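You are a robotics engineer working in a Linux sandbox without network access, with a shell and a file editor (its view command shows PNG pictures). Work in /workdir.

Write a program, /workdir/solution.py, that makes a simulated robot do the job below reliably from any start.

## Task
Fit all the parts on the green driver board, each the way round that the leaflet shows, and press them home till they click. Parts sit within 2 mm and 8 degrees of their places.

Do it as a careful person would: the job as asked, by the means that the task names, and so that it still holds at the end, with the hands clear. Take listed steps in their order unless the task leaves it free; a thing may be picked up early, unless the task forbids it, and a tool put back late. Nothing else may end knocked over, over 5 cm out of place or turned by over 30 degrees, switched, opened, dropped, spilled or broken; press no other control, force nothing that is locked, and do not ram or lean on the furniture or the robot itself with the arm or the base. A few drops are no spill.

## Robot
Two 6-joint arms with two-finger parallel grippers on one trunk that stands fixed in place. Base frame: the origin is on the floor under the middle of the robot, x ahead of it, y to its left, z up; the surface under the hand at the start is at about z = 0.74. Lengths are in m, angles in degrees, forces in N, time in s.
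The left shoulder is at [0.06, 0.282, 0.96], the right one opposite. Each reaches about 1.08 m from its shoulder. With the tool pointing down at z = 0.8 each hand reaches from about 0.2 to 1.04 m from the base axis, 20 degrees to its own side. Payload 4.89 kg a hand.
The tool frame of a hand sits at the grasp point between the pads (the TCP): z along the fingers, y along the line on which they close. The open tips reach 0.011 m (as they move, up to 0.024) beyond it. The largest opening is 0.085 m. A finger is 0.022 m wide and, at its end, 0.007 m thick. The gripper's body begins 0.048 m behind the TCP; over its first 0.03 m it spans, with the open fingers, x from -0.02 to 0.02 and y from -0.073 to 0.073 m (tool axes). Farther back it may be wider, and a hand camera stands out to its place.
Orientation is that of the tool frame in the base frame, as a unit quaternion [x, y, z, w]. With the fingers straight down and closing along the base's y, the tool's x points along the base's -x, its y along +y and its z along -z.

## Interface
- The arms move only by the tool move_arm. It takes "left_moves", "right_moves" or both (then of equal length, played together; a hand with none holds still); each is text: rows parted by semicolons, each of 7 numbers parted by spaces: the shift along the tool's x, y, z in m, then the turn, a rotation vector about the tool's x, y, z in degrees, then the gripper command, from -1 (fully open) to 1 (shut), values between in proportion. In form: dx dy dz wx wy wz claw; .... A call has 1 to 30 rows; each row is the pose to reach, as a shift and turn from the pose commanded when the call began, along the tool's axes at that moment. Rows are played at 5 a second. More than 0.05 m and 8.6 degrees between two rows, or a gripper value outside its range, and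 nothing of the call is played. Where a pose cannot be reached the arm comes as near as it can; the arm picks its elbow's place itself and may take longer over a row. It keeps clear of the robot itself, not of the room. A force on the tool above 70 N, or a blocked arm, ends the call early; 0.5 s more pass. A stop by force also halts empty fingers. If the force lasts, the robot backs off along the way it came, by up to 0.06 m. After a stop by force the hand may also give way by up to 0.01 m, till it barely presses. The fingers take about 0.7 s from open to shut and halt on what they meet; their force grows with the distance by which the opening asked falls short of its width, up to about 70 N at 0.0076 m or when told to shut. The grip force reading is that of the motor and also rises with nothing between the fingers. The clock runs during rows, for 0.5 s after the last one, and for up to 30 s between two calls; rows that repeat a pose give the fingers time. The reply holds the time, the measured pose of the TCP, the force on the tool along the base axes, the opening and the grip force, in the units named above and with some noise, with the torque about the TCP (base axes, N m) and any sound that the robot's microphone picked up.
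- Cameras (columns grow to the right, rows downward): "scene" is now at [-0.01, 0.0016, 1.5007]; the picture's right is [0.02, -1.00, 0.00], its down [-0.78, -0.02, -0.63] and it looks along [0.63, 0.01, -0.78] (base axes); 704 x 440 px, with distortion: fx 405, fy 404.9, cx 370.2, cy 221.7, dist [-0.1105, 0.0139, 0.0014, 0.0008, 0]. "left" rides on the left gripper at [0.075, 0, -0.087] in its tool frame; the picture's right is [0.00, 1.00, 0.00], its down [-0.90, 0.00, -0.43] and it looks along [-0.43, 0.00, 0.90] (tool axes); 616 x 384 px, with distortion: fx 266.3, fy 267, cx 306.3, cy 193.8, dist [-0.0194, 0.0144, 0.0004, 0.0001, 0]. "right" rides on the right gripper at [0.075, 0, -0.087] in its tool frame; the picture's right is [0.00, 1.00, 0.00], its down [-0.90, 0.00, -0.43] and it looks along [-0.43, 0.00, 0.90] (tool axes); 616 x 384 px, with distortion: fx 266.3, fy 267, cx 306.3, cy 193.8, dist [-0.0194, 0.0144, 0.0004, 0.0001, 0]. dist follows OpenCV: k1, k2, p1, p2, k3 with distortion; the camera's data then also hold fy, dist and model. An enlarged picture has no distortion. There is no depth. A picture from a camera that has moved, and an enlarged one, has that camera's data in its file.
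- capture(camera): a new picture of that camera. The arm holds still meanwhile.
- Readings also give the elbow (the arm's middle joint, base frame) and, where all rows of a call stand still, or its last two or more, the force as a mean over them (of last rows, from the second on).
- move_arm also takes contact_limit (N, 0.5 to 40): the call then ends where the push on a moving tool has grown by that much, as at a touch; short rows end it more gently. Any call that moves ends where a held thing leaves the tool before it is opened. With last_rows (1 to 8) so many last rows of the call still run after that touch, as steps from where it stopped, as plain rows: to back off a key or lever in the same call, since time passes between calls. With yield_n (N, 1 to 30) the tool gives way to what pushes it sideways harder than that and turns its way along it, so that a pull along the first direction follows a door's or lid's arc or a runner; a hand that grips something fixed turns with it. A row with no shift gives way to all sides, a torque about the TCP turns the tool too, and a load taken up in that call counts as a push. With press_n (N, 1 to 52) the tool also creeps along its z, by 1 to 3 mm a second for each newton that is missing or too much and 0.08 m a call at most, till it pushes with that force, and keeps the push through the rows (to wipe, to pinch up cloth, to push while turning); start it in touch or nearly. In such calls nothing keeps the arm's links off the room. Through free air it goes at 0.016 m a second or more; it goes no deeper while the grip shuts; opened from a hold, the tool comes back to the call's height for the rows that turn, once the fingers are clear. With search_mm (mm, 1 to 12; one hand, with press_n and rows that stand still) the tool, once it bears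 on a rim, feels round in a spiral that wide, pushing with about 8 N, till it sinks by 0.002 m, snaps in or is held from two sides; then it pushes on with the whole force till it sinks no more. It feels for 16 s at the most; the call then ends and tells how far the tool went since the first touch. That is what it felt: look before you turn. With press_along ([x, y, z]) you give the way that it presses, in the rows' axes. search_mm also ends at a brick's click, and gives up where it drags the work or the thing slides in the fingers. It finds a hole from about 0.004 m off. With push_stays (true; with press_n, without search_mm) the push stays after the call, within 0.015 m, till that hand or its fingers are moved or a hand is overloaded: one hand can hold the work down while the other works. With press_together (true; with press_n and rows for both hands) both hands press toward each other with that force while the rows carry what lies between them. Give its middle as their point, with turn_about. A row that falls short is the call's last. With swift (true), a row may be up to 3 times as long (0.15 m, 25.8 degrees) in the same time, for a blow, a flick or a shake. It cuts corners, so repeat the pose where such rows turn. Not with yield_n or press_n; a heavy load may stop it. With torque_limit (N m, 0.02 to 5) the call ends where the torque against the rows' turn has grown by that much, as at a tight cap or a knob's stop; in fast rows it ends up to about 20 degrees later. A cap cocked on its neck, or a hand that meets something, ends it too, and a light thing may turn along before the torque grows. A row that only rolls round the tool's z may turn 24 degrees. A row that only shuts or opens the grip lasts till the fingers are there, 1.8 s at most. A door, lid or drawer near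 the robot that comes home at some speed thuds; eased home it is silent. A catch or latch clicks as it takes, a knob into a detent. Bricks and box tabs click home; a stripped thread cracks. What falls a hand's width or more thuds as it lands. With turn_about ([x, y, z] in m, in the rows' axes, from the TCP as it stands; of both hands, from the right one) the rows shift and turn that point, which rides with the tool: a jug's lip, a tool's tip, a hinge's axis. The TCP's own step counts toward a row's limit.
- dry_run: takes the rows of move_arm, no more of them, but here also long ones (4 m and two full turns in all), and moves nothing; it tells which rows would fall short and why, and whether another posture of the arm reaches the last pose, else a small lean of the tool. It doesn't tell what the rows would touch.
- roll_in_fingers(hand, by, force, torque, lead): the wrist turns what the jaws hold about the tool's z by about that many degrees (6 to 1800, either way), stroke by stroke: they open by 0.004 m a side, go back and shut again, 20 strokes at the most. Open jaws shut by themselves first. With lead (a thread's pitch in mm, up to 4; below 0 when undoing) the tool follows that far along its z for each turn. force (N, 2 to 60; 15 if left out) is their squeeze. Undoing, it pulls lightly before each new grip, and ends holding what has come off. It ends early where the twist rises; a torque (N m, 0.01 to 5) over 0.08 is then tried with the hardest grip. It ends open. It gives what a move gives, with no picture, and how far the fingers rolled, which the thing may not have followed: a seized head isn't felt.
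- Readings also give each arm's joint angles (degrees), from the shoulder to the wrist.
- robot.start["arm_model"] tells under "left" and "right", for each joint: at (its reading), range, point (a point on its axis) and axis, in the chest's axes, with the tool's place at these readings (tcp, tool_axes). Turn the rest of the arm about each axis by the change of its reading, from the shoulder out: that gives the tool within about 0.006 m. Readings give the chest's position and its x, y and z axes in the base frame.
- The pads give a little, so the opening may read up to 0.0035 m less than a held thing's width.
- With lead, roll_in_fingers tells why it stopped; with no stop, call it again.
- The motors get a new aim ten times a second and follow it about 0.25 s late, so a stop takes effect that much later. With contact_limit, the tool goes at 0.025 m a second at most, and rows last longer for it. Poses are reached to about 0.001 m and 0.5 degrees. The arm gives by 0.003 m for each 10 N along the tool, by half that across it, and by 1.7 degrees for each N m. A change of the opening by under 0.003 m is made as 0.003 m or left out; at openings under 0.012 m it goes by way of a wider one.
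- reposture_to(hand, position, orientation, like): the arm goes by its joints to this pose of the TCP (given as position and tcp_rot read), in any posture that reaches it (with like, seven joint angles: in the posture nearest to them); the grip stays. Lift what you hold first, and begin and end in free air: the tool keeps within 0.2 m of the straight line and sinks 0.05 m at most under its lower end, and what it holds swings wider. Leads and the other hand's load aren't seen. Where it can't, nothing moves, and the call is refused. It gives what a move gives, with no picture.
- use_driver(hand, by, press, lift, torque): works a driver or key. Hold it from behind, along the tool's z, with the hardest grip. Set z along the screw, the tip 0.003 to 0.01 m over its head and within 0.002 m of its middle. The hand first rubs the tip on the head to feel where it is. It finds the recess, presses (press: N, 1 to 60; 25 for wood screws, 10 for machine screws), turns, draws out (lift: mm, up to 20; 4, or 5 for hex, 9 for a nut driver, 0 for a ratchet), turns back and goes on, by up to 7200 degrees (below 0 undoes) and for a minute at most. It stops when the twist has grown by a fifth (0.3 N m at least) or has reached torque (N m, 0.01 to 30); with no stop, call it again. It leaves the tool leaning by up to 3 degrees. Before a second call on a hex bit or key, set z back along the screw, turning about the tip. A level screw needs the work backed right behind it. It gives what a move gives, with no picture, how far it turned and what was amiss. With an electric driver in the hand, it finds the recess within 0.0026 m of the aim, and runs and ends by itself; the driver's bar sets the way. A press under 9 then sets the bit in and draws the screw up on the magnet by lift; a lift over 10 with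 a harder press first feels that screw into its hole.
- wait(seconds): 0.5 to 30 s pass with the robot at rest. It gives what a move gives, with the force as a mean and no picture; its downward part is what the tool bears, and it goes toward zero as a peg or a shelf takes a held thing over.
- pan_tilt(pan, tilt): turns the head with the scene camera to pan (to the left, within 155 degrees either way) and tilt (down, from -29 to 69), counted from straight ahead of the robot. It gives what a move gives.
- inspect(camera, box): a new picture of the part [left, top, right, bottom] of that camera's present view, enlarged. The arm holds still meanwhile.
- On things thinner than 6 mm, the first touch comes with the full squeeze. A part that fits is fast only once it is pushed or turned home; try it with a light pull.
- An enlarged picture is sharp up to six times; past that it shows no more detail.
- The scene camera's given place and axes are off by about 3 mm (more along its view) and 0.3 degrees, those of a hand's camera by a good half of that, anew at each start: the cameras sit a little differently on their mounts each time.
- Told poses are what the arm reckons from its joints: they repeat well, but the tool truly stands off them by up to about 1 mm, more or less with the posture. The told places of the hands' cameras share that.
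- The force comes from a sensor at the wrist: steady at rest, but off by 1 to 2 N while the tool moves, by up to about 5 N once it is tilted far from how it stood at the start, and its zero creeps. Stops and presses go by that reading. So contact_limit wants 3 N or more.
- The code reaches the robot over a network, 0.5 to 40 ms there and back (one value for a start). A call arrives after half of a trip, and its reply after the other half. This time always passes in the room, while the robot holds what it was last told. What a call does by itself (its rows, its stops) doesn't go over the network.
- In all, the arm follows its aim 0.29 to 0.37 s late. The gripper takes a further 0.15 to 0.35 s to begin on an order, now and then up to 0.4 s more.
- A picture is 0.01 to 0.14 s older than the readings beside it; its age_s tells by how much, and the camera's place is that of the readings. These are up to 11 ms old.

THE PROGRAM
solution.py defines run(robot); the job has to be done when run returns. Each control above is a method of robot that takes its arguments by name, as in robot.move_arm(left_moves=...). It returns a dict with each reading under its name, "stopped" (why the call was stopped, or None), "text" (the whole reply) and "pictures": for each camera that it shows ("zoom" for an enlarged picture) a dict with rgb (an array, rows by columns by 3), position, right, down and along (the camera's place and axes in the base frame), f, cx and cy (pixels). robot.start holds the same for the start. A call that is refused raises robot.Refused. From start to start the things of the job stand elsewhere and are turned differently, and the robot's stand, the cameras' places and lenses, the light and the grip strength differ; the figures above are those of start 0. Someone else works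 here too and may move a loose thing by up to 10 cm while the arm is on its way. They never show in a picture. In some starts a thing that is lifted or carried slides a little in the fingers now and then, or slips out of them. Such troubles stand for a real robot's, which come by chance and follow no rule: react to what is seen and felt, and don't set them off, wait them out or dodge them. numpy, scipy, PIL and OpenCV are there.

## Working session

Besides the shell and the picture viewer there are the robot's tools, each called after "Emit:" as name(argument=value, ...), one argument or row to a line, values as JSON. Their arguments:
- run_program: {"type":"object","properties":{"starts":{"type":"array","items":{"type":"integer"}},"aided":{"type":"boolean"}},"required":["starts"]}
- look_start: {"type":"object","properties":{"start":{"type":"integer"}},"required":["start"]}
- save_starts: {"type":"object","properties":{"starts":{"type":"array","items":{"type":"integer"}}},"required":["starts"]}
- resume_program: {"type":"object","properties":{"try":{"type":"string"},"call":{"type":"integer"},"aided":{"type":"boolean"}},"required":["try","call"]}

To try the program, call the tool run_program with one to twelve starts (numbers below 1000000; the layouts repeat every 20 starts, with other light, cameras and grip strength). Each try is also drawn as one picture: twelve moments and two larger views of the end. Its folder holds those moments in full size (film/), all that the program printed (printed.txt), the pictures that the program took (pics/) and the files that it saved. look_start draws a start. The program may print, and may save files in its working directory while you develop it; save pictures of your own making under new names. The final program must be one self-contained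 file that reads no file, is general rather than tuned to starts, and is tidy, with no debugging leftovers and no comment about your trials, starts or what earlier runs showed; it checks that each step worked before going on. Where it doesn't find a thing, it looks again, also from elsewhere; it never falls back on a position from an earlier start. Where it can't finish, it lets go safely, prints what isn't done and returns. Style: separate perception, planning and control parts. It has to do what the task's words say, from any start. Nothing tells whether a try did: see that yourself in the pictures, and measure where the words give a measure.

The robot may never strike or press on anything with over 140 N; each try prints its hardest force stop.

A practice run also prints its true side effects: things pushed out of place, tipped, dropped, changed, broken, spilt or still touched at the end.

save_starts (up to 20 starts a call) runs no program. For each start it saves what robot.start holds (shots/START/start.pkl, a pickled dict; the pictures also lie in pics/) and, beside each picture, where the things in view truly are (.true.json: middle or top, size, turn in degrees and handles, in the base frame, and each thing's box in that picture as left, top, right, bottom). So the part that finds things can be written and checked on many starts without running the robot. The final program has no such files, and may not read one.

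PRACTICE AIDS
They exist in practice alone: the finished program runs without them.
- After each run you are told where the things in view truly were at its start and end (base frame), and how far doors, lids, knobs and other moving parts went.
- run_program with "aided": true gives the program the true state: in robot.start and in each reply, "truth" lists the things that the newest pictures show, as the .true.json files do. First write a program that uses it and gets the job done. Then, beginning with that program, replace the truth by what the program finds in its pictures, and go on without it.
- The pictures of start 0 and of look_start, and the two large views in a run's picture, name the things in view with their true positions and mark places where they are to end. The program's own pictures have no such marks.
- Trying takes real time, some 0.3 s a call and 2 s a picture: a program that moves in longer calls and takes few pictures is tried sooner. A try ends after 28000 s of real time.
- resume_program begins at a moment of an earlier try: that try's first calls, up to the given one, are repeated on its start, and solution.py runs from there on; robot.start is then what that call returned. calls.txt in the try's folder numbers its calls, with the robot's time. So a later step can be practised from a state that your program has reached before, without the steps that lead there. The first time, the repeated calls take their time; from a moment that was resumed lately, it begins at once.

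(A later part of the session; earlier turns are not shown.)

```bash
cd /workdir; cat src/g_control.py src/h_job.py
```

```text
# ======================================================================================
# Control
# ======================================================================================

def camera_pose(picture):
    pose = frame(picture["right"], picture["down"], picture["along"], np.array(picture["position"]) * 1000)
    pose[:3, :3] = Rotation.from_matrix(pose[:3, :3]).as_matrix()
    return pose


def upright_tool(x, y, z):
    return frame(-X, Y, -Z, (x, y, z))


class Arm:
    """One arm with its gripper and its camera.  Its pose is that of the fingers, which may be off the told one."""

    def __init__(self, robot, side):
        self.robot, self.side = robot, side
        self.finger_offset, self.camera_fix, self.white = np.eye(4), np.eye(4), np.ones(3, np.float32)
        self.opening, self.clicked = 85, False
        self.read(robot.start)
        picture = robot.start["pictures"][side]
        self.mount = inverse(self.pose) @ camera_pose(picture)
        self.lens = picture["f"], np.array([picture["cx"], picture["cy"]]), np.array(picture["rgb"].shape[1::-1])

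    def read(self, reply):
        self.told = shift(np.array(reply[f"{self.side}_position"]) * 1000)
        self.told[:3, :3] = Rotation.from_quat(reply[f"{self.side}_tcp_rot"]).as_matrix()
        self.gap = reply[f"{self.side}_finger_gap"] * 1000
        self.clicked |= any(sound in str(reply.get("heard")) for sound in ("snap", "click"))

    @property
    def pose(self):
        return self.told @ self.finger_offset

    def play(self, poses, **options):
        """Go through the poses, one a row.  Returns why the arm stopped early, or None."""
        claw = np.clip(1 - self.opening / 42.5, -1, 1)
        poses = [pose @ inverse(self.finger_offset) for pose in poses]
        for first in range(0, len(poses), 30):
            start = poses[first - 1] if first else self.told
            rows = [(*(inverse(start) @ pose)[:3, 3] / 1000, *turn_between(start, pose), claw)
                    for pose in poses[first:first + 30]]
            text = "; ".join(" ".join(f"{value:.5f}" for value in row) for row in rows)
            try:
                reply = self.robot.move_arm(**{f"{self.side}_moves": text}, **options)
            except self.robot.Refused as refusal:
                return str(refusal) or "refused"
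            self.read(reply)
            if reply["stopped"]:
                return reply["stopped"]
        return None

    def go(self, pose):
        return self.play(straight(self.pose, pose) + [pose])

    def rise(self, height, way=Z):
        return self.go(shift(height * way) @ self.pose)

    def lower(self, pose, way=Z, force=3):
        """Line up over a pose and go down to it gently.  Returns how far short of it something stopped the hand."""
        def height():
            return (self.pose[:3, 3] - pose[:3, 3]) @ way

        top, near = (shift(distance * way) @ pose for distance in (height(), min(height(), 7)))
        self.play(straight(self.pose, top, 5, 3) + [top] + straight(top, near, 5) + straight(near, pose, 1.5) + [pose],
                  contact_limit=force)
        return height()

    def press(self, force, **options):
        """Push straight down with a force."""
        return self.play([self.pose] * 8, press_n=force, press_along=list(self.pose[:3, :3].T @ -Z), **options)

    def set_opening(self, opening):
        self.opening = opening
        self.play([self.pose])

    def holds(self, move):
        """Whether the fingers are shut on something as wide as a move expects."""
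        return (move.width - 1.1 if move.exact else 3) < self.gap < move.width + 1.6

    def fingers(self):
        return [apply(self.pose, solid.corners) for solid in finger_solids(self.gap)]

    def look(self, point, width, covers=None, backdrop=None):
        """An enlarged picture round a point, that many mm wide there."""
        f, centre, size = self.lens
        local = apply(inverse(self.told @ self.mount), point)
        half = np.clip(width / 2 * f / local[2], 52, size[0] / 2) * size / size[0]
        middle = np.clip(centre + f * local[:2] / local[2], half, size - half)
        return self.enlarge(np.hstack([middle - half, middle + half]), covers, backdrop)

    def enlarge(self, box, covers=None, backdrop=None):
        """A picture of a box of the camera's view.  Unless told otherwise, the fingers count as covering it."""
        picture = self.robot.inspect(camera=self.side, box=[int(round(edge)) for edge in box])["pictures"]["zoom"]
        rgb = cv2.GaussianBlur(picture["rgb"].astype(np.float32) * self.white, (0, 0), 0.7)
        return Layer(rgb, camera_pose(picture) @ self.camera_fix, picture["f"], (picture["cx"], picture["cy"]),
                     self.fingers() if covers is None else covers, backdrop)


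# ======================================================================================
# The job
# ======================================================================================

PARKING = {"left": upright_tool(370, 500, 1100), "right": upright_tool(370, -370, 1100)}
FINGER_BOXES = ((130, 215, 250, 290), (365, 215, 485, 290))  # where a camera sees its open fingertips
CLEAR_BOX = (143, 20, 473, 226)                              # where it sees past them
SURVEY_SHIFTS = ((0, 0, 0), (-50, 30, 40), (10, 110, 20), (-30, -110, 20))
MOVES_PER_PART = 14


class Job:
    """What is known of the table, and the steps of the work."""

    def __init__(self, robot):
        self.arms = {side: Arm(robot, side) for side in ("left", "right")}
        self.chains = {side: Chain(robot.start, side) for side in self.arms}
        self.board = None
        self.things = []  # the loose things, those last handled first
        self.fitted = []
        self.out = set(self.arms)

    # ---- Getting about

    def terrain(self, without=None):
        return Terrain(self.board, self.fitted, [thing for thing in self.things if thing is not without])

    def travel(self, arm, pose, load=None):
        """Move a hand over everything to a pose.  Returns whether it got there."""
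        def miss():
            return np.linalg.norm(arm.pose[:3, 3] - pose[:3, 3])

        stopped = arm.play(route(self.chains[arm.side], self.terrain(), arm.pose, pose, max(arm.gap, arm.opening), load))
        if not stopped and miss() > 2:
            stopped = arm.go(pose)
        return not stopped and miss() < 3

    def park(self, side):
        if side in self.out:
            self.travel(self.arms[side], PARKING[side])
            self.out.remove(side)

    def use(self, side):
        """An arm, with the other one out of its way."""
        for other in self.out - {side}:
            self.park(other)
        self.out.add(side)
        return self.arms[side]

    # ---- Getting ready

    def set_up(self):
        """Find the board and the loose things, and gauge both arms.  Returns whether the board was found."""
        for x in (600, 720, 480):
            views = {}
            for side, arm in self.arms.items():
                arm.go(upright_tool(x, 150 * self.chains[side].outward, 1120))
                views[side] = arm.enlarge((0, 0, *arm.lens[2]))
            board = find_board(list(views.values()))
            if board is not None:
                break
        else:
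            return False
        for side, arm in self.arms.items():
            arm.white = white_balance(views[side], board)
        self.stand_board(board, TABLE_HEIGHT)
        self.survey()
        tables = [self.gauge(side) for side in ("right", "left")]
        self.stand_board(self.board, np.mean(tables))
        return True

    def stand_board(self, pose, table):
        """Take a pose for the board's, set level on the table."""
        self.board = shift(pose[:2, 3], table) @ turn(Z, np.degrees(np.arctan2(pose[1, 0], pose[0, 0])))

    def gauge(self, side):
        """Find how a camera and its fingers truly sit on their arm.  Returns the table's height by touch."""
        arm, chain = self.use(side), self.chains[side]
        places = free_places(self.board, self.terrain())
        places = sorted(places, key=lambda place: np.linalg.norm(place[:2] - (400, 100 * chain.outward)))
        fixes = []
        for place in places[:3] or [self.board[:3, 3] - 220 * X]:
            self.travel(arm, upright_tool(*place + 45 * Z))
            views = [arm.enlarge(box, ()) for box in FINGER_BOXES]
            fixes.append((*find_camera_fix(views, arm.pose), arm.pose, views))
            if fixes[-1][0] > 0.6:
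                break
        _, fix, tool, finger_views = max(fixes, key=lambda fix: fix[0])

        arm.set_opening(0)
        arm.lower(upright_tool(*arm.pose[:2, 3], self.board[2, 3] + tip_reach(0) - 8))
        table = arm.pose[2, 3] - tip_reach(0)
        arm.rise(20)
        self.stand_board(self.board, table if abs(table - TABLE_HEIGHT) < 6 else TABLE_HEIGHT)

        arm.opening = 85
        centre, views = apply(self.board, SOCKET_TOP * Z), []
        for roll in (-120, 0, 120):
            self.travel(arm, chain.tool(centre + 95 * Z, -Z, roll) @ shift(-15, 0, 0))
            views.append(arm.look(centre, 230))
        arm.camera_fix, arm.finger_offset, board = calibrate(fix, tool, finger_views, self.board, views)
        self.stand_board(board, self.board[2, 3])
        return self.board[2, 3]

    # ---- Finding things

    def backdrop(self):
        return board_shape(self.fitted, [BASE_PLATE, *STANDS]), self.board

    def on_board(self, thing):
        return np.all(np.abs(apply(inverse(self.board), thing.middle)[:2]) < BASE_PLATE.bounds[1, :2] + 8)

    def survey(self, offset=(0, 0, 0)):
        """Look the table over from above.  Things that have not moved keep what is known of them."""
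        views = []
        for ahead in (30, -195):
            for side in sorted(self.arms, key=lambda side: side not in self.out):
                arm = self.arms[side]
                arm.opening = 85
                self.out.add(side)
                self.travel(arm, upright_tool(*self.board[:3, 3] + offset + (ahead, 175 * self.chains[side].outward, 290)))
                views.append(arm.enlarge(CLEAR_BOX))
        known = [thing for thing in self.things if thing.kind]
        strays = [thing for thing in known if self.on_board(thing)]
        found = [next((old for old in known if old.distance(new) < 7), new) for new in find_things(views, self.board)
                 if all(new.distance(stray) > 18 for stray in strays)]
        self.things = list(dict.fromkeys(strays + found))

    def look_for(self, kind, offset=(0, 0, 0)):
        """Look the table over, and the board for a part of a kind that may have fallen on it."""
        self.survey(offset)
        arm = self.use("left" if self.board[1, 3] + offset[1] > 0 else "right")
        self.travel(arm, upright_tool(*self.board[:3, 3] + (15, offset[1] / 4, 185)))
        for stray in find_strays(arm.enlarge(CLEAR_BOX, backdrop=self.backdrop()), self.board, kind.colour)[:4]:
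            if all(stray.distance(thing) > 14 for thing in self.things):
                self.things.insert(0, stray)
                if self.examine(stray, [kind]):
                    return

    def examine(self, thing, kinds=None):
        """Look at a thing closely from two sides.  It is forgotten if it is no loose part."""
        middle = thing.middle
        plan = viewpoints(self.chains, {side: arm.mount for side, arm in self.arms.items()}, self.terrain(), middle)
        if plan:
            arm, chain = self.use(plan[0]), self.chains[plan[0]]
            arm.opening = VIEWING_GAP
            views = []
            for tool in sorted(plan[1], key=lambda tool: abs(chain.roll(tool) - chain.roll(arm.pose))):
                self.travel(arm, tool)
                views.append(arm.look(middle, 1.6 * max(thing.length, 20) + 40, backdrop=self.backdrop()))
            kind, pose, quality = recognise(kinds or [kind for kind in KINDS if kind.colour == thing.colour], views, middle)
            part = Thing.part(kind, settled(kind, pose, self.board))
            others = [other.middle for other in self.things if other.kind and other is not thing]
            others += [apply(self.board @ seat.pose, seat.kind.shape.middle) for seat in self.fitted]
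            if quality > GOOD_FIT and all(np.linalg.norm(part.middle - other) > 7 for other in others):
                thing.colour, thing.outline, thing.kind, thing.pose = part.colour, part.outline, part.kind, part.pose
                return True
        self.things.remove(thing)
        return False

    def find(self, kind, passed):
        """A loose part of a kind, with its pose and those of its neighbours known; None if none is seen."""
        length = np.linalg.norm((kind.shape.high - kind.shape.low)[:2])
        for offset in (None, *SURVEY_SHIFTS):
            if offset:
                self.look_for(kind, offset)
            any_colour = offset is SURVEY_SHIFTS[-1]
            candidates = [thing for thing in self.things if thing not in passed and thing.kind in (None, kind)
                          and (any_colour or thing.colour == kind.colour)]
            candidates.sort(key=lambda thing: -2 if self.on_board(thing) else -1 if thing.kind else abs(thing.length - length))
            for thing in candidates:
                if (thing.kind or self.examine(thing, KINDS if any_colour else None)) and thing.kind is kind:
                    for other in list(self.things):
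                        if not other.kind and other.distance(thing) < 22 + other.length:
                            self.examine(other)
                    return thing
            if passed:
                break
        return None

    # ---- Handling parts

    def take(self, thing, move):
        """Grip a part.  Returns its pose in the tool's frame, or None."""
        kind, arm = thing.kind, self.use(move.side)
        arm.opening = move.width + FINGER_PLAY
        way = way_out(thing.pose @ move.grip)
        if not self.travel(arm, shift(28 * way) @ thing.pose @ move.grip):
            return None
        pose = confirm(kind, thing.pose, arm.look(thing.middle, 30 + 2 * kind.shape.radius))
        if pose is None:
            self.things.remove(thing)
            self.look_for(kind)
            return None

        tool = pose @ move.grip
        tips = apply(tool, tip_points(round(arm.opening)))
        feel = 1.5 if (tips[:, 2] - floor_at(self.board, tips)).min() < 1.6 else 0  # For a thin part, feel for the floor.
        if arm.lower(shift(-feel * way) @ tool, way) < feel + 2:
            held = inverse(move.grip)
            held[[0, 2], 3] = (inverse(arm.pose) @ pose)[[0, 2], 3]
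            arm.set_opening(0)
            if arm.holds(move):
                self.things.remove(thing)
                return held
            arm.set_opening(move.width + FINGER_PLAY)
        arm.rise(30, way)
        thing.kind = None
        return None

    def carry(self, arm, kind, move, held, height):
        """Bring a held part to a height over its target.  Returns its pose in the hand as seen there, or None."""
        for _ in range(2):
            arrived = self.travel(arm, shift(height * Z) @ move.target @ inverse(held), apply(held, kind.shape.corners))
            if arm.gap < 3:
                self.look_for(kind)
                return None
            if arrived:
                return self.see_held(arm, kind, held) if move.exact else held
        self.put_down(arm, kind, move, held)
        return None

    def see_held(self, arm, kind, held):
        view = arm.look(apply(arm.pose @ held, kind.shape.middle), 3 * kind.shape.radius, ())
        seen, quality = find_in_hand(kind, held, arm.pose, view)
        return seen if quality > 0.2 else held

    def let_go(self, arm, kind, held):
        """Open the fingers and draw them off.  Returns the part as it was left."""
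        thing = Thing.part(kind, arm.pose @ held)
        arm.set_opening(max(arm.gap, 6) + FINGER_PLAY)
        arm.rise(26, way_out(arm.pose))
        self.things.insert(0, thing)
        return thing

    def set_down(self, arm, kind, move, held):
        """Rest a held part on the table or the mat."""
        held = self.carry(arm, kind, move, held, 12)
        if held is None:
            return
        short = arm.lower(shift(-4 * Z) @ move.target @ inverse(held)) - 4
        thing = self.let_go(arm, kind, held)
        if move.exact and abs(short) < 2.5:
            up = min([Z, *side_ups(kind)], key=lambda up: angle_between(up, thing.pose[2, :3]))
            pose = about(thing.middle, align(thing.pose[:3, :3] @ up, Z)) @ thing.pose
            thing.pose = shift((self.board[2, 3] - kind.shape.undersides(pose)[:, 2].min()) * Z) @ pose
        else:
            thing.kind = None

    def put_down(self, arm, kind, move, held):
        """Be rid of a held part: on a free place if one can be reached, else on whatever is under it."""
        arm.rise(15)
        aside = plan_put_down(self.chains, self.terrain(), self.board, kind, move, arm.pose, held)
        if aside:
            self.travel(arm, shift(12 * Z) @ aside.target @ inverse(held), apply(held, kind.shape.corners))
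        drop = apply(arm.pose @ held, kind.shape.corners)[:, 2].min() - self.board[2, 3] + 3
        arm.lower(shift(-drop * Z) @ arm.pose)
        self.things.remove(self.let_go(arm, kind, held))
        self.look_for(kind)

    def insert(self, arm, seat, move, held):
        """Bring a held part into its socket and push it.  Returns whether it clicked home."""
        kind = seat.kind
        way_round = inverse(self.board @ shift(PROUD * Z) @ seat.pose) @ move.target
        held = self.carry(arm, kind, move, held, kind.entry + 4)
        if held is None:
            return False
        for attempt in range(3):
            if attempt:
                arm.rise(6)
                held = self.see_held(arm, kind, held)
            covers = arm.fingers() + [apply(arm.pose @ held, kind.shape.points)]
            view = arm.look(apply(self.board, seat.pose[:3, 3]), 130, covers)
            board, quality = refine_board(self.board, self.fitted, view)
            if quality > GOOD_FIT:
                self.stand_board(board, self.board[2, 3])
            tool = self.board @ seat.pose @ way_round @ inverse(held)
            arm.clicked = False
            short = arm.lower(tool, force=5)
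            if short < kind.entry + 2.5 and not arm.clicked and arm.gap > 3:
                arm.press(25, **({"search_mm": 3 + attempt} if short > 3.5 else {}))
            if arm.clicked or arm.gap < 3 or arm.pose[2, 3] - tool[2, 3] < kind.entry - 2:
                break
        else:
            self.put_down(arm, kind, move, held)
            return False
        thing = self.let_go(arm, kind, held)
        if arm.clicked:
            self.things.remove(thing)
            return True
        return self.press_home(thing, seat, arm.side)

    def press_home(self, thing, seat, side):
        """Press a part that sits in its socket with the shut fingertips, till it clicks.  Returns whether it is home."""
        plan = plan_press(self.chains, Terrain(self.board, [*self.fitted, seat], [t for t in self.things if t is not thing]),
                          self.board, seat, side)
        home = False
        if plan:
            arm, tool = self.use(plan[0]), plan[1]
            arm.rise(10)
            arm.opening, arm.clicked = 0, False
            if self.travel(arm, shift((seat.kind.entry + 6) * Z) @ tool):
                short = arm.lower(shift(-2 * Z) @ tool, force=4) - 2
                for force in (25, 38, 51) if -1.5 < short < seat.kind.entry - 1 else ():
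                    if not arm.clicked:
                        arm.press(force)
                home = arm.clicked or (short > -1.5 and abs(arm.pose[2, 3] - tool[2, 3]) < 1)
                arm.rise(20)
        self.things.remove(thing)
        if not home:
            self.look_for(seat.kind)
        return home

    def fit(self, seat):
        """Fit a part at a seat, by as many moves as it takes.  Returns whether it is home."""
        shunned, passed, pressed = [], [], False
        for _ in range(MOVES_PER_PART):
            thing = self.find(seat.kind, passed)
            if thing is None:
                return False
            if not pressed and sits_in(self.board, seat, thing.pose):
                pressed = True
                if self.press_home(thing, seat, min(self.out)):
                    return True
                continue
            move = plan_move(self.chains, self.terrain(thing), self.board, thing.kind, thing.pose, seat, shunned)
            if move is None:
                passed.append(thing)
                continue
            held = self.take(thing, move)
            if held is None:
                shunned.append(move)
            elif not move.seats:
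                self.set_down(self.arms[move.side], seat.kind, move, held)
            elif self.insert(self.arms[move.side], seat, move, held):
                return True
        return False

    def work(self):
        """Fit the parts in the leaflet's order, and go back to any that failed."""
        for second_round in (False, True):
            for seat in SEATS:
                if seat not in self.fitted:
                    if second_round:
                        self.things = []
                        self.look_for(seat.kind)
                    if self.fit(seat):
                        self.fitted.append(seat)
        for side in self.arms:
            self.park(side)


def run(robot):
    job = Job(robot)
    if not job.set_up():
        print("Not done: the driver board was not found.")
        return
    job.work()
    missing = [f"{seat.kind.name} ({seat.label})" for seat in SEATS if seat not in job.fitted]
    print("Not done: " + ", ".join(missing) + "." if missing else "All the parts are home.")
```

```bash
cd /workdir; cat src/e_scene.py; cat dev/dbg.py
```

```text
# ======================================================================================
# Perception: the camera, the board and the parts
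# ======================================================================================

GOOD_FIT = 0.3


@dataclass(eq=False)
class Thing:
    """A loose thing.  Its kind and pose are known once it has been looked at closely."""
    colour: int
    outline: np.ndarray
    kind: Kind = None
    pose: np.ndarray = None

    @classmethod
    def part(cls, kind, pose):
        return cls(kind.colour, apply(pose, kind.shape.points), kind, pose)

    @property
    def middle(self):
        if self.kind:
            return apply(self.pose, self.kind.shape.middle)
        return (self.outline.min(0) + self.outline.max(0)) / 2

    @property
    def length(self):
        return np.linalg.norm(self.outline[:, None, :2] - self.outline[None, :, :2], axis=2).max()

    def distance(self, other):
        return np.linalg.norm((self.middle - other.middle)[:2])


def edge_support(shape, pose, views, tolerance):
    """The share of a shape's outline that has an edge within about that many mm."""
    shares = []
    for view in views:
        centre = apply(pose, shape.middle)
        layer = view.at_grain(0.2, centre)
        edges = find_edges(shape, pose, layer, 4, fine=True)
        if edges is not None:
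            misses = edges.offsets * layer.grain(centre) / tolerance
            shares.append(np.exp(-misses ** 2) * ramp(edges.strengths, 0.03, 0.15))
    return float(np.hstack(shares).mean()) if shares else 0.0


def find_camera_fix(views, tool):
    """From pictures of the open fingers: (how well they fit, the camera's true pose in its told one)."""
    pads, camera = Shape(pad_solids(85.1)), views[0].camera
    fits = []
    for start in itertools.product((-1.5, 1.5), (-1.5, 1.5), (-3, 0, 3)):
        pose = fit_pose(pads, tool @ shift(start), views, ((0.7, 6, 3), (0.35, 5, 2), (0.12, 5, 3)),
                        (3, 3, 3, 0.1, 0.1, 0.1), pivot=camera[:3, 3])
        fits.append((edge_support(pads, pose, views, 0.25), pose))
    support, pose = max(fits, key=lambda fit: fit[0])
    return support, inverse(camera) @ tool @ inverse(pose) @ camera


def calibrate(fix, tool, finger_views, board, board_views):
    """From a first fix and pictures of the board from all round: (camera's fix, fingers' offset, board's pose)."""
    bodies = [(Shape(pad_solids(85.1)), tool, finger_views, (1.5, 1.5, 0.4, 0.02, 0.02, 0.02)),
              (board_shape([]), board, board_views, (10, 10, 0.03, 0.02, 0.02, 3))]
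    fix, (fingers, board) = fit_camera(bodies, fix, ((0.8, 7, 4), (0.4, 5, 3), (0.25, 4, 4)))
    return fix, shift((inverse(tool) @ fingers)[:2, 3], 0), board


def white_balance(view, board):
    """Gains that give the mat its usual colour in this picture."""
    points = apply(board, [(x, y, MAT_TOP) for x in range(-300, 300, 6) for y in range(-150, 150, 6)
                           if abs(x) > 135 or abs(y) > 95])
    pixels = view.project(points)
    pixels = pixels[view.shows(pixels)]
    if len(pixels) < 50:
        return np.ones(3, np.float32)
    grey = np.median(sample(view.rgb, pixels[None])[0], axis=0) + 1e-3
    return np.float32(grey[1] * np.array([0.94, 1, 1.02]) / grey)


def find_board(views):
    """The board's pose from wide pictures, or None."""
    shape = board_shape([])
    guesses = []
    for view in views:
        green = cv2.morphologyEx(np.uint8((view.maps[GREEN] > 0.5) & view.seen), cv2.MORPH_CLOSE, np.ones((5, 5)))
        count, _, stats, centres = cv2.connectedComponentsWithStats(cv2.erode(green, np.ones((7, 7))))
        guesses += [(stats[i, cv2.CC_STAT_AREA], view, centres[i]) for i in range(1, count)]
    attitudes = [turn(Z, heading) for heading in range(0, 360, 6)]
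    for _, view, pixel in sorted(guesses, key=lambda guess: -guess[0])[:3]:
        guess = view.on_level(pixel, TABLE_HEIGHT + shape.middle[2])
        fits = []
        for _, pose in match_attitudes(shape, attitudes, [view], guess, 70, grain=2.5)[:4]:
            pose = fit_pose(shape, pose, views, ((2.5, 6, 5), (1.2, 5, 5)), (20, 20, 2, 0.1, 0.1, 10))
            fits.append((*rate_pose(shape, pose, [view]), pose))
        _, quality, pose = max(fits, key=lambda fit: fit[0])
        if quality > 0.42:
            return pose
    return None


def refine_board(board, fitted, view):
    """The board's pose as a closer picture shows it, and the quality of the fit."""
    shape = board_shape(fitted)
    centre = view.on_level(view.size / 2, board[2, 3] + SOCKET_TOP)
    pose = fit_pose(shape, board, [view], ((0.7, 6, 3), (0.35, 5, 2), (0.2, 4, 3)), (5, 5, 0.03, 0.02, 0.02, 1),
                    pivot=centre)
    return pose, edge_support(shape, pose, [view], 0.4)


def floor_at(board, points):
    """Height of the mat or the table under some points."""
    on_mat = np.all(np.abs(apply(inverse(board), points)[..., :2]) < MAT.bounds[1, :2] - 1.5, axis=-1)
    return board[2, 3] + MAT_TOP * on_mat


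def filled(mask, largest):
    """A mask with its holes up to that area filled."""
    _, labels, stats, _ = cv2.connectedComponentsWithStats(1 - mask, connectivity=4)
    return mask | np.uint8(stats[labels, cv2.CC_STAT_AREA] < largest)


def blobs_of(mask):
    """Each connected region of a mask, with the pixels of its hull."""
    count, labels = cv2.connectedComponents(mask)
    regions = [labels == label for label in range(1, count)]
    return [(region, cv2.convexHull(cv2.findNonZero(np.uint8(region)))[:, 0]) for region in regions]


# Where loose parts may lie: on and round the mat, and on the table before it.
GROUNDS = (block(PALE, -3, -95, 674, 530, 0, 0), block(PALE, 0, -290, 900, 230, 0, 0))


def find_things(views, board):
    """Blobs of the parts' colours on the table and the mat."""
    found = []
    for view in views:
        grain = view.grain(view.on_level(view.size / 2, board[2, 3]))
        fixed = [apply(board, solid.corners) for solid in [BOARD_SOLIDS[0], BASE_PLATE] + STANDS]
        allowed = view.seen & ~view.mask([np.vstack(fixed[:2])], 2 / grain)
        allowed &= view.mask([apply(board, ground.corners) for ground in GROUNDS], 0)
        value = view.rgb.max(2)
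        surround = cv2.medianBlur(np.uint8(np.clip(value, 0, 255)), int(32 / grain) * 2 + 1)
        vivid = (view.maps[BLUE:YELLOW + 1].max(0) > 0.5) & (np.ptp(view.rgb, axis=2) > 0.13 * surround) & allowed
        dark = (value < 0.68 * surround) & allowed & ~view.mask(fixed[2:], 3 / grain)
        mask = cv2.morphologyEx(np.uint8(vivid | dark), cv2.MORPH_CLOSE, round_kernel(4 / grain))
        mask = cv2.morphologyEx(filled(mask, 300 / grain ** 2), cv2.MORPH_OPEN, round_kernel(4 / grain))
        for inside, pixels in blobs_of(mask):
            areas = {colour: (inside & vivid & (view.maps[colour] > 0.5)).sum() * grain ** 2 for colour in HUES}
            colour = max(areas, key=lambda c: areas[c] * (8 if c == RED else 1))
            if areas[colour] < (6 if colour == RED else 40):
                colour = DARK
            level = 9 + floor_at(board, view.on_level(pixels.mean(0), board[2, 3] + 12))
            thing = Thing(colour, np.array([view.on_level(pixel, level) for pixel in pixels]))
            cut = not (view.shows(pixels, 2).all() and view.seen[cv2.dilate(np.uint8(inside), None) > 0].all())
            area = cv2.contourArea(pixels) * grain ** 2
            deep = (inside & (value < 0.55 * surround)).sum() * grain ** 2
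            if thing.length < 90 and area > 50 and (colour != DARK or (area > 85 and deep > 20 and thing.length < 40)):
                found.append((cut, view.ray(pixels.mean(0))[2], thing))
    things = []
    for cut, _, thing in sorted(found, key=lambda entry: entry[:2]):
        if all(thing.distance(other) > (24 if cut else 15) for other in things):
            things.append(thing)
    return things


def find_strays(view, board, colour):
    """Patches of a colour on and next to the board where it has none of its own, the largest first."""
    level = board[2, 3] + SOCKET_TOP
    grain = view.grain(view.on_level(view.size / 2, level))
    mask = (view.maps[colour] > 0.5) & ~view.expected[colour] & view.seen
    mask &= view.mask([apply(board, solid.corners) for solid in (BOARD_SOLIDS[0], BASE_PLATE)], 12 / grain)
    mask = cv2.morphologyEx(np.uint8(mask), cv2.MORPH_OPEN, round_kernel((1 if colour == RED else 2) / grain))
    patches = [((inside & (mask > 0)).sum() * grain ** 2, pixels)
               for inside, pixels in blobs_of(cv2.morphologyEx(mask, cv2.MORPH_CLOSE, round_kernel(9 / grain)))]
    things = [Thing(colour, np.array([view.on_level(pixel, level) for pixel in pixels]))
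              for area, pixels in sorted(patches, key=lambda patch: -patch[0]) if area > (8 if colour == RED else 35)]
    return [thing for thing in things if thing.length < 60]


def attitudes_of(kind, leaning):
    """Ways in which a part may lie, flat or else leaning on something, each at several headings."""
    if leaning:
        ups = [unit(up) for up in itertools.product((-1, 0, 1), repeat=3) if np.abs(up).sum() == 2]
    else:
        ups = [Z, -Z, *kind.sides, *[up for up in (X, -X, Y, -Y) if all(up @ side < 0.9 for side in kind.sides)]]
    attitudes = []
    for index, up in enumerate(ups):
        if all(angle_between(apply(same, up), other) > 20 for same in kind.symmetries for other in ups[:index]):
            span = 360 / kind.ways_round if abs(up[2]) == 1 else 360
            attitudes += [turn(Z, heading) @ align(up, Z) for heading in np.arange(0, span, 15)]
    return attitudes


def variants_of(kind, pose):
    """A pose turned over in the ways that leave a part looking much the same."""
    turns = ((Z, 180), (X, 180), (Y, 180), (Z, 90), (Z, -90))
    return [pose @ about(kind.shape.middle, turn(axis, angle)) for axis, angle in turns]


def recognise(kinds, views, guess):
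    """Which of the kinds lies near a point, and how: (kind, pose, quality)."""
    fits = []

    def add_fit(kind, pose):
        pose = fit_pose(kind.shape, pose, views)
        fits.append((*rate_pose(kind.shape, pose, views), kind, pose))

    def best_fit():
        return max(fits, key=lambda fit: fit[0])[1:]

    for leaning in (False, True):
        for kind in kinds:
            tried = []
            for _, pose in match_attitudes(kind.shape, attitudes_of(kind, leaning), views, guess, 14):
                if len(tried) < 4 and all(np.linalg.norm(turn_between(pose, other)) > 20 for other in tried):
                    tried.append(pose)
                    add_fit(kind, pose)
        _, kind, best = best_fit()
        for pose in [best] + variants_of(kind, best):
            add_fit(kind, pose)
        if best_fit()[0] > 0.55:
            break
    quality, kind, pose = best_fit()
    if kind is KNOB and abs(pose[2, 2]) < 0.985:  # Any diameter of a knob will do for x: take the level one.
        across = pose[:3, :3].T @ np.cross(Z, pose[:3, 2])
        pose = pose @ turn(Z, np.degrees(np.arctan2(across[1], across[0])))
    return kind, pose, quality


def settled(kind, pose, board):
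    """A pose brought down or up onto the mat or the table if it is near them, and plumb if it is nearly so."""
    middle = apply(pose, kind.shape.middle)
    plumb = about(middle, align(pose[:3, 2], Z)) @ pose if angle_between(pose[:3, 2], Z) < 3 else pose
    points = kind.shape.undersides(plumb)
    room = (points[:, 2] - floor_at(board, points)).min()
    return shift(-room * Z) @ plumb if -4 < room < 2 else pose


def confirm(kind, pose, view):
    """A lying part's pose as one more picture shows it, or None if it is not there."""
    seen = fit_pose(kind.shape, pose, [view], ((0.5, 6, 3), *NEAR_FIT), (3, 3, 0.05, 0.2, 0.2, 4))
    moved = np.linalg.norm(apply(seen, kind.shape.middle) - apply(pose, kind.shape.middle))
    return seen if moved < 4.5 and rate_pose(kind.shape, seen, [view])[1] > GOOD_FIT else None


def find_in_hand(kind, held, tool, view):
    """A held part's pose in the tool's frame and the quality of the fit.

    The pads fix three of its freedoms; that it has slid in the other three is believed only if it fits better.
    """
    def fit(start, slack, doubt):
        pose = fit_pose(kind.shape, tool @ start, [view], WIDE_FIT, slack, tool)
        quality = rate_pose(kind.shape, pose, [view])[1]
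        return quality - doubt, inverse(tool) @ pose, quality

    free = (2, 0.05, 1, 0.1, 6, 0.2)
    fits = [fit(held, (2, 0.05, 0.05, 0.1, 0.2, 0.2), 0), fit(held, free, 0.05)]
    if max(quality for *_, quality in fits) < 0.4:
        middle = apply(held, kind.shape.middle)
        fits += [fit(shift(x, 0, z) @ about(middle, turn(Y, angle)) @ held, free, 0.1)
                 for x, z in ((-3, 0), (3, 0), (0, 3)) for angle in (-15, 0, 15)]
    return max(fits, key=lambda fit: fit[0])[1:]
import time as _time, pickle as _pickle, functools as _ft
_N=[0]; _JOB=[None]; _T0=_time.time()
_NOW=[0]; _CALLS=[0]
def _t(): return _NOW[0]
_print=print
def print(*a,**k):
    _print(*a,**k) if a and str(a[0]).startswith(('Not done','!!','All the')) else None
    with open('log.txt','a') as f: _print(f'{_t():6.1f}',*a,file=f)
def _pack(v): return dict(rgb=np.clip(v.rgb,0,255).astype(np.uint8),camera=v.camera,f=v.f,centre=v.centre,covers=v.covers,fitted=[SEATS.index(x) for x in _JOB[0].fitted],board=_JOB[0].board,bd=v.backdrop is not None)
def _save(tag,shape,pose,views,**extra):
    _N[0]+=1; ims=[]
    for v in views:
        im=v.rgb[:,:,::-1]; im=np.clip(255*(im/max(np.percentile(im,99.5),100))**0.8,0,255).astype(np.uint8).copy()
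        o=outline_points(shape,pose,v,True) if pose is not None else None
        if o is not None:
            for p in o[1]: cv2.circle(im,(int(p[0]*16),int(p[1]*16)),14,(255,0,255),-1,cv2.LINE_AA,4)
        ims.append(cv2.resize(im,(616,385)))
    name=f'd{_N[0]:03d}_{tag}'.replace(' ','')
    cv2.imwrite(name+'.jpg',np.hstack(ims)); _pickle.dump(dict(views=[_pack(v) for v in views],pose=pose,**extra),open(name+'.pkl','wb')); return name[:4]
def _r(x,n=1): return np.round(x,n).tolist()
def _diff(a,b,m=np.zeros(3)): return _r(apply(b,m)-apply(a,m),2),_r(a[:3,:3]@turn_between(a,b))
def _wrap(name,after,owner=None):
    old=getattr(owner,name) if owner else globals()[name]
    @_ft.wraps(old)
    def new(*a,**k):
        t=_time.process_time(); r=old(*a,**k); after(r,_time.process_time()-t,*a,**k); return r
    setattr(owner,name,new) if owner else globals().__setitem__(name,new)
_wrap('__init__',lambda r,t,s,robot:_JOB.__setitem__(0,s),Job)
_wrap('find_board',lambda r,t,views:print('board',None if r is None else _r(r[:3,3]),_save('board',board_shape([]),r,views),_r(t)))
_wrap('find_camera_fix',lambda r,t,views,tool:print('fix',_r(r[0],2),_r(r[1][:3,3],2),_save('fix',Shape(pad_solids(85.1)),views[0].camera@inverse(r[1])@inverse(views[0].camera)@tool,views,tool=tool)))
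_wrap('gauge',lambda r,t,s,side:print('table',side,_r(r,2)),Job)
_wrap('find_things',lambda r,t,views,board,*a:print('things',len(r),' '.join('PDBRGOY'[x.colour]+'%.0f,%.0f'%tuple(apply(inverse(board),x.middle)[:2]) for x in r),_save('survey',None,None,views,board=board)))
_wrap('recognise',lambda r,t,kinds,views,guess:print('recognise',r[0].name,'q',_r(r[2],2),'at',_r(apply(inverse(_JOB[0].board)@r[1],r[0].shape.middle)),'off',_r(apply(r[1],r[0].shape.middle)-guess),'up',_r(r[1][2,:3],2),_save('rec_'+r[0].name,r[0].shape,r[1],views,guess=guess,kind=r[0].name),_r(t)))
def _c(r,t,kind,pose,view): print('  confirm',None if r is None else (_diff(pose,r,kind.shape.middle),_r(rate_pose(kind.shape,r,[view])[1],2)),_save('conf_'+kind.name,kind.shape,pose if r is None else r,[view],prior=pose,kind=kind.name))
_wrap('confirm',_c)
_wrap('find_in_hand',lambda r,t,kind,held,tool,view:print('  in hand',_diff(held,r[0],kind.shape.middle),_r(r[1],2),_save('held_'+kind.name,kind.shape,tool@r[0],[view],held=held,tool=tool,kind=kind.name)))
_wrap('refine_board',lambda r,t,board,fitted,view:print('  board',_diff(board,r[0],apply(inverse(board),view.on_level(view.size/2,776))),_r(r[1],2),_save('reg',board_shape(fitted),r[0],[view],prior=board,fitted=[SEATS.index(s) for s in fitted])))
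def _p(r,t,chains,terrain,board,kind,pose,seat,*a):
    print('PLAN',kind.name,seat.label,None if r is None else (r.side,'seat' if r.seats else 'table','w',_r(r.width),'' if r.exact else 'LOOSE','lean',_r(lean_of(pose@r.grip),0),_r(lean_of(r.target@r.grip),0),'cam',_r((pose@r.grip)[2,0],1),'up',_r(r.target[2,:3],2),'to',_r(r.target[:3,3],0),'cost',_r(r.cost,2)),_r(t))
_wrap('plan_move',_p)
def _rd(r,t,s,reply):
    s.reply=reply; s.force=np.array(reply[s.side+'_wrist_force']); _NOW[0]=reply['time_s']
    if reply.get('heard'): print('  heard',reply['heard'])
_wrap('read',_rd,Arm)
def _pl(r,t,s,poses,**o):
    if r and ('contact_limit' not in o or 'left the tool' in r or 'passed its limit' in r): print('  STOP',s.side,r[:230])
    extra={k:v for k,v in s.reply.items() if not k.startswith(('left','right','chest','head','pict','text','time','stopped','truth','stops so','hardest','heard'))}
    if 'press_n' in o: print('  press',o['press_n'],o.get('search_mm',''),_r(s.pose[:3,3]-_LAST[0][:3,3],2),_r(s.force),_r(s.gap),extra or '')
    elif extra: print('  reply',extra)
_wrap('play',_pl,Arm)
_LAST=[None]
def _lo(r,t,s,pose,*a,**k): _LAST[0]=pose; print('  lower',_r(s.pose[:3,3]-pose[:3,3],2),_r(s.force),'touch' if s.reply['stopped'] else '')
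_wrap('lower',_lo,Arm)
_wrap('set_opening',lambda r,t,s,o:print('  opening',_r(o),_r(s.gap),s.reply[s.side+'_gripper_force'],_r(s.force)),Arm)
_wrap('travel',lambda r,t,s,arm,pose,*a,**k:r or print('  travel failed',arm.side,_r(pose[:3,3],0),_diff(pose,arm.pose),arm.reply[arm.side+'_joint angles']),Job)
_wrap('calibrate',lambda r,t,fix,tool,fv,board,bv:print('calibrate',_r(r[0][:3,3],2),_r(turn_between(np.eye(4),r[0]),2),'off',_r(r[1][:2,3],2),'board',_r(r[2][:3,3],2),_save('cal',board_shape([]),r[2],[v.corrected(r[0]) for v in bv])))
_wrap('find_strays',lambda r,t,view,board,colour:print('strays',[(*_r(apply(inverse(board),x.middle)[:2],0),round(x.length)) for x in r],_save('strays',None,None,[view],colour=colour)))
_wrap('fit',lambda r,t,s,seat:print('== FIT',seat.kind.name,seat.label,r,'call',_CALLS[0]),Job)
_wrap('press_home',lambda r,t,s,*a:print('  press_home',r),Job)
_wrap('put_down',lambda r,t,s,*a:print('  PUT DOWN'),Job)
class _Robot:
    def __init__(s,r): s._r=r
    def __getattr__(s,n):
        if n in ('move_arm','inspect'): _CALLS[0]+=1
        return getattr(s._r,n)
_run0=run
def run(robot): _run0(_Robot(robot))
```

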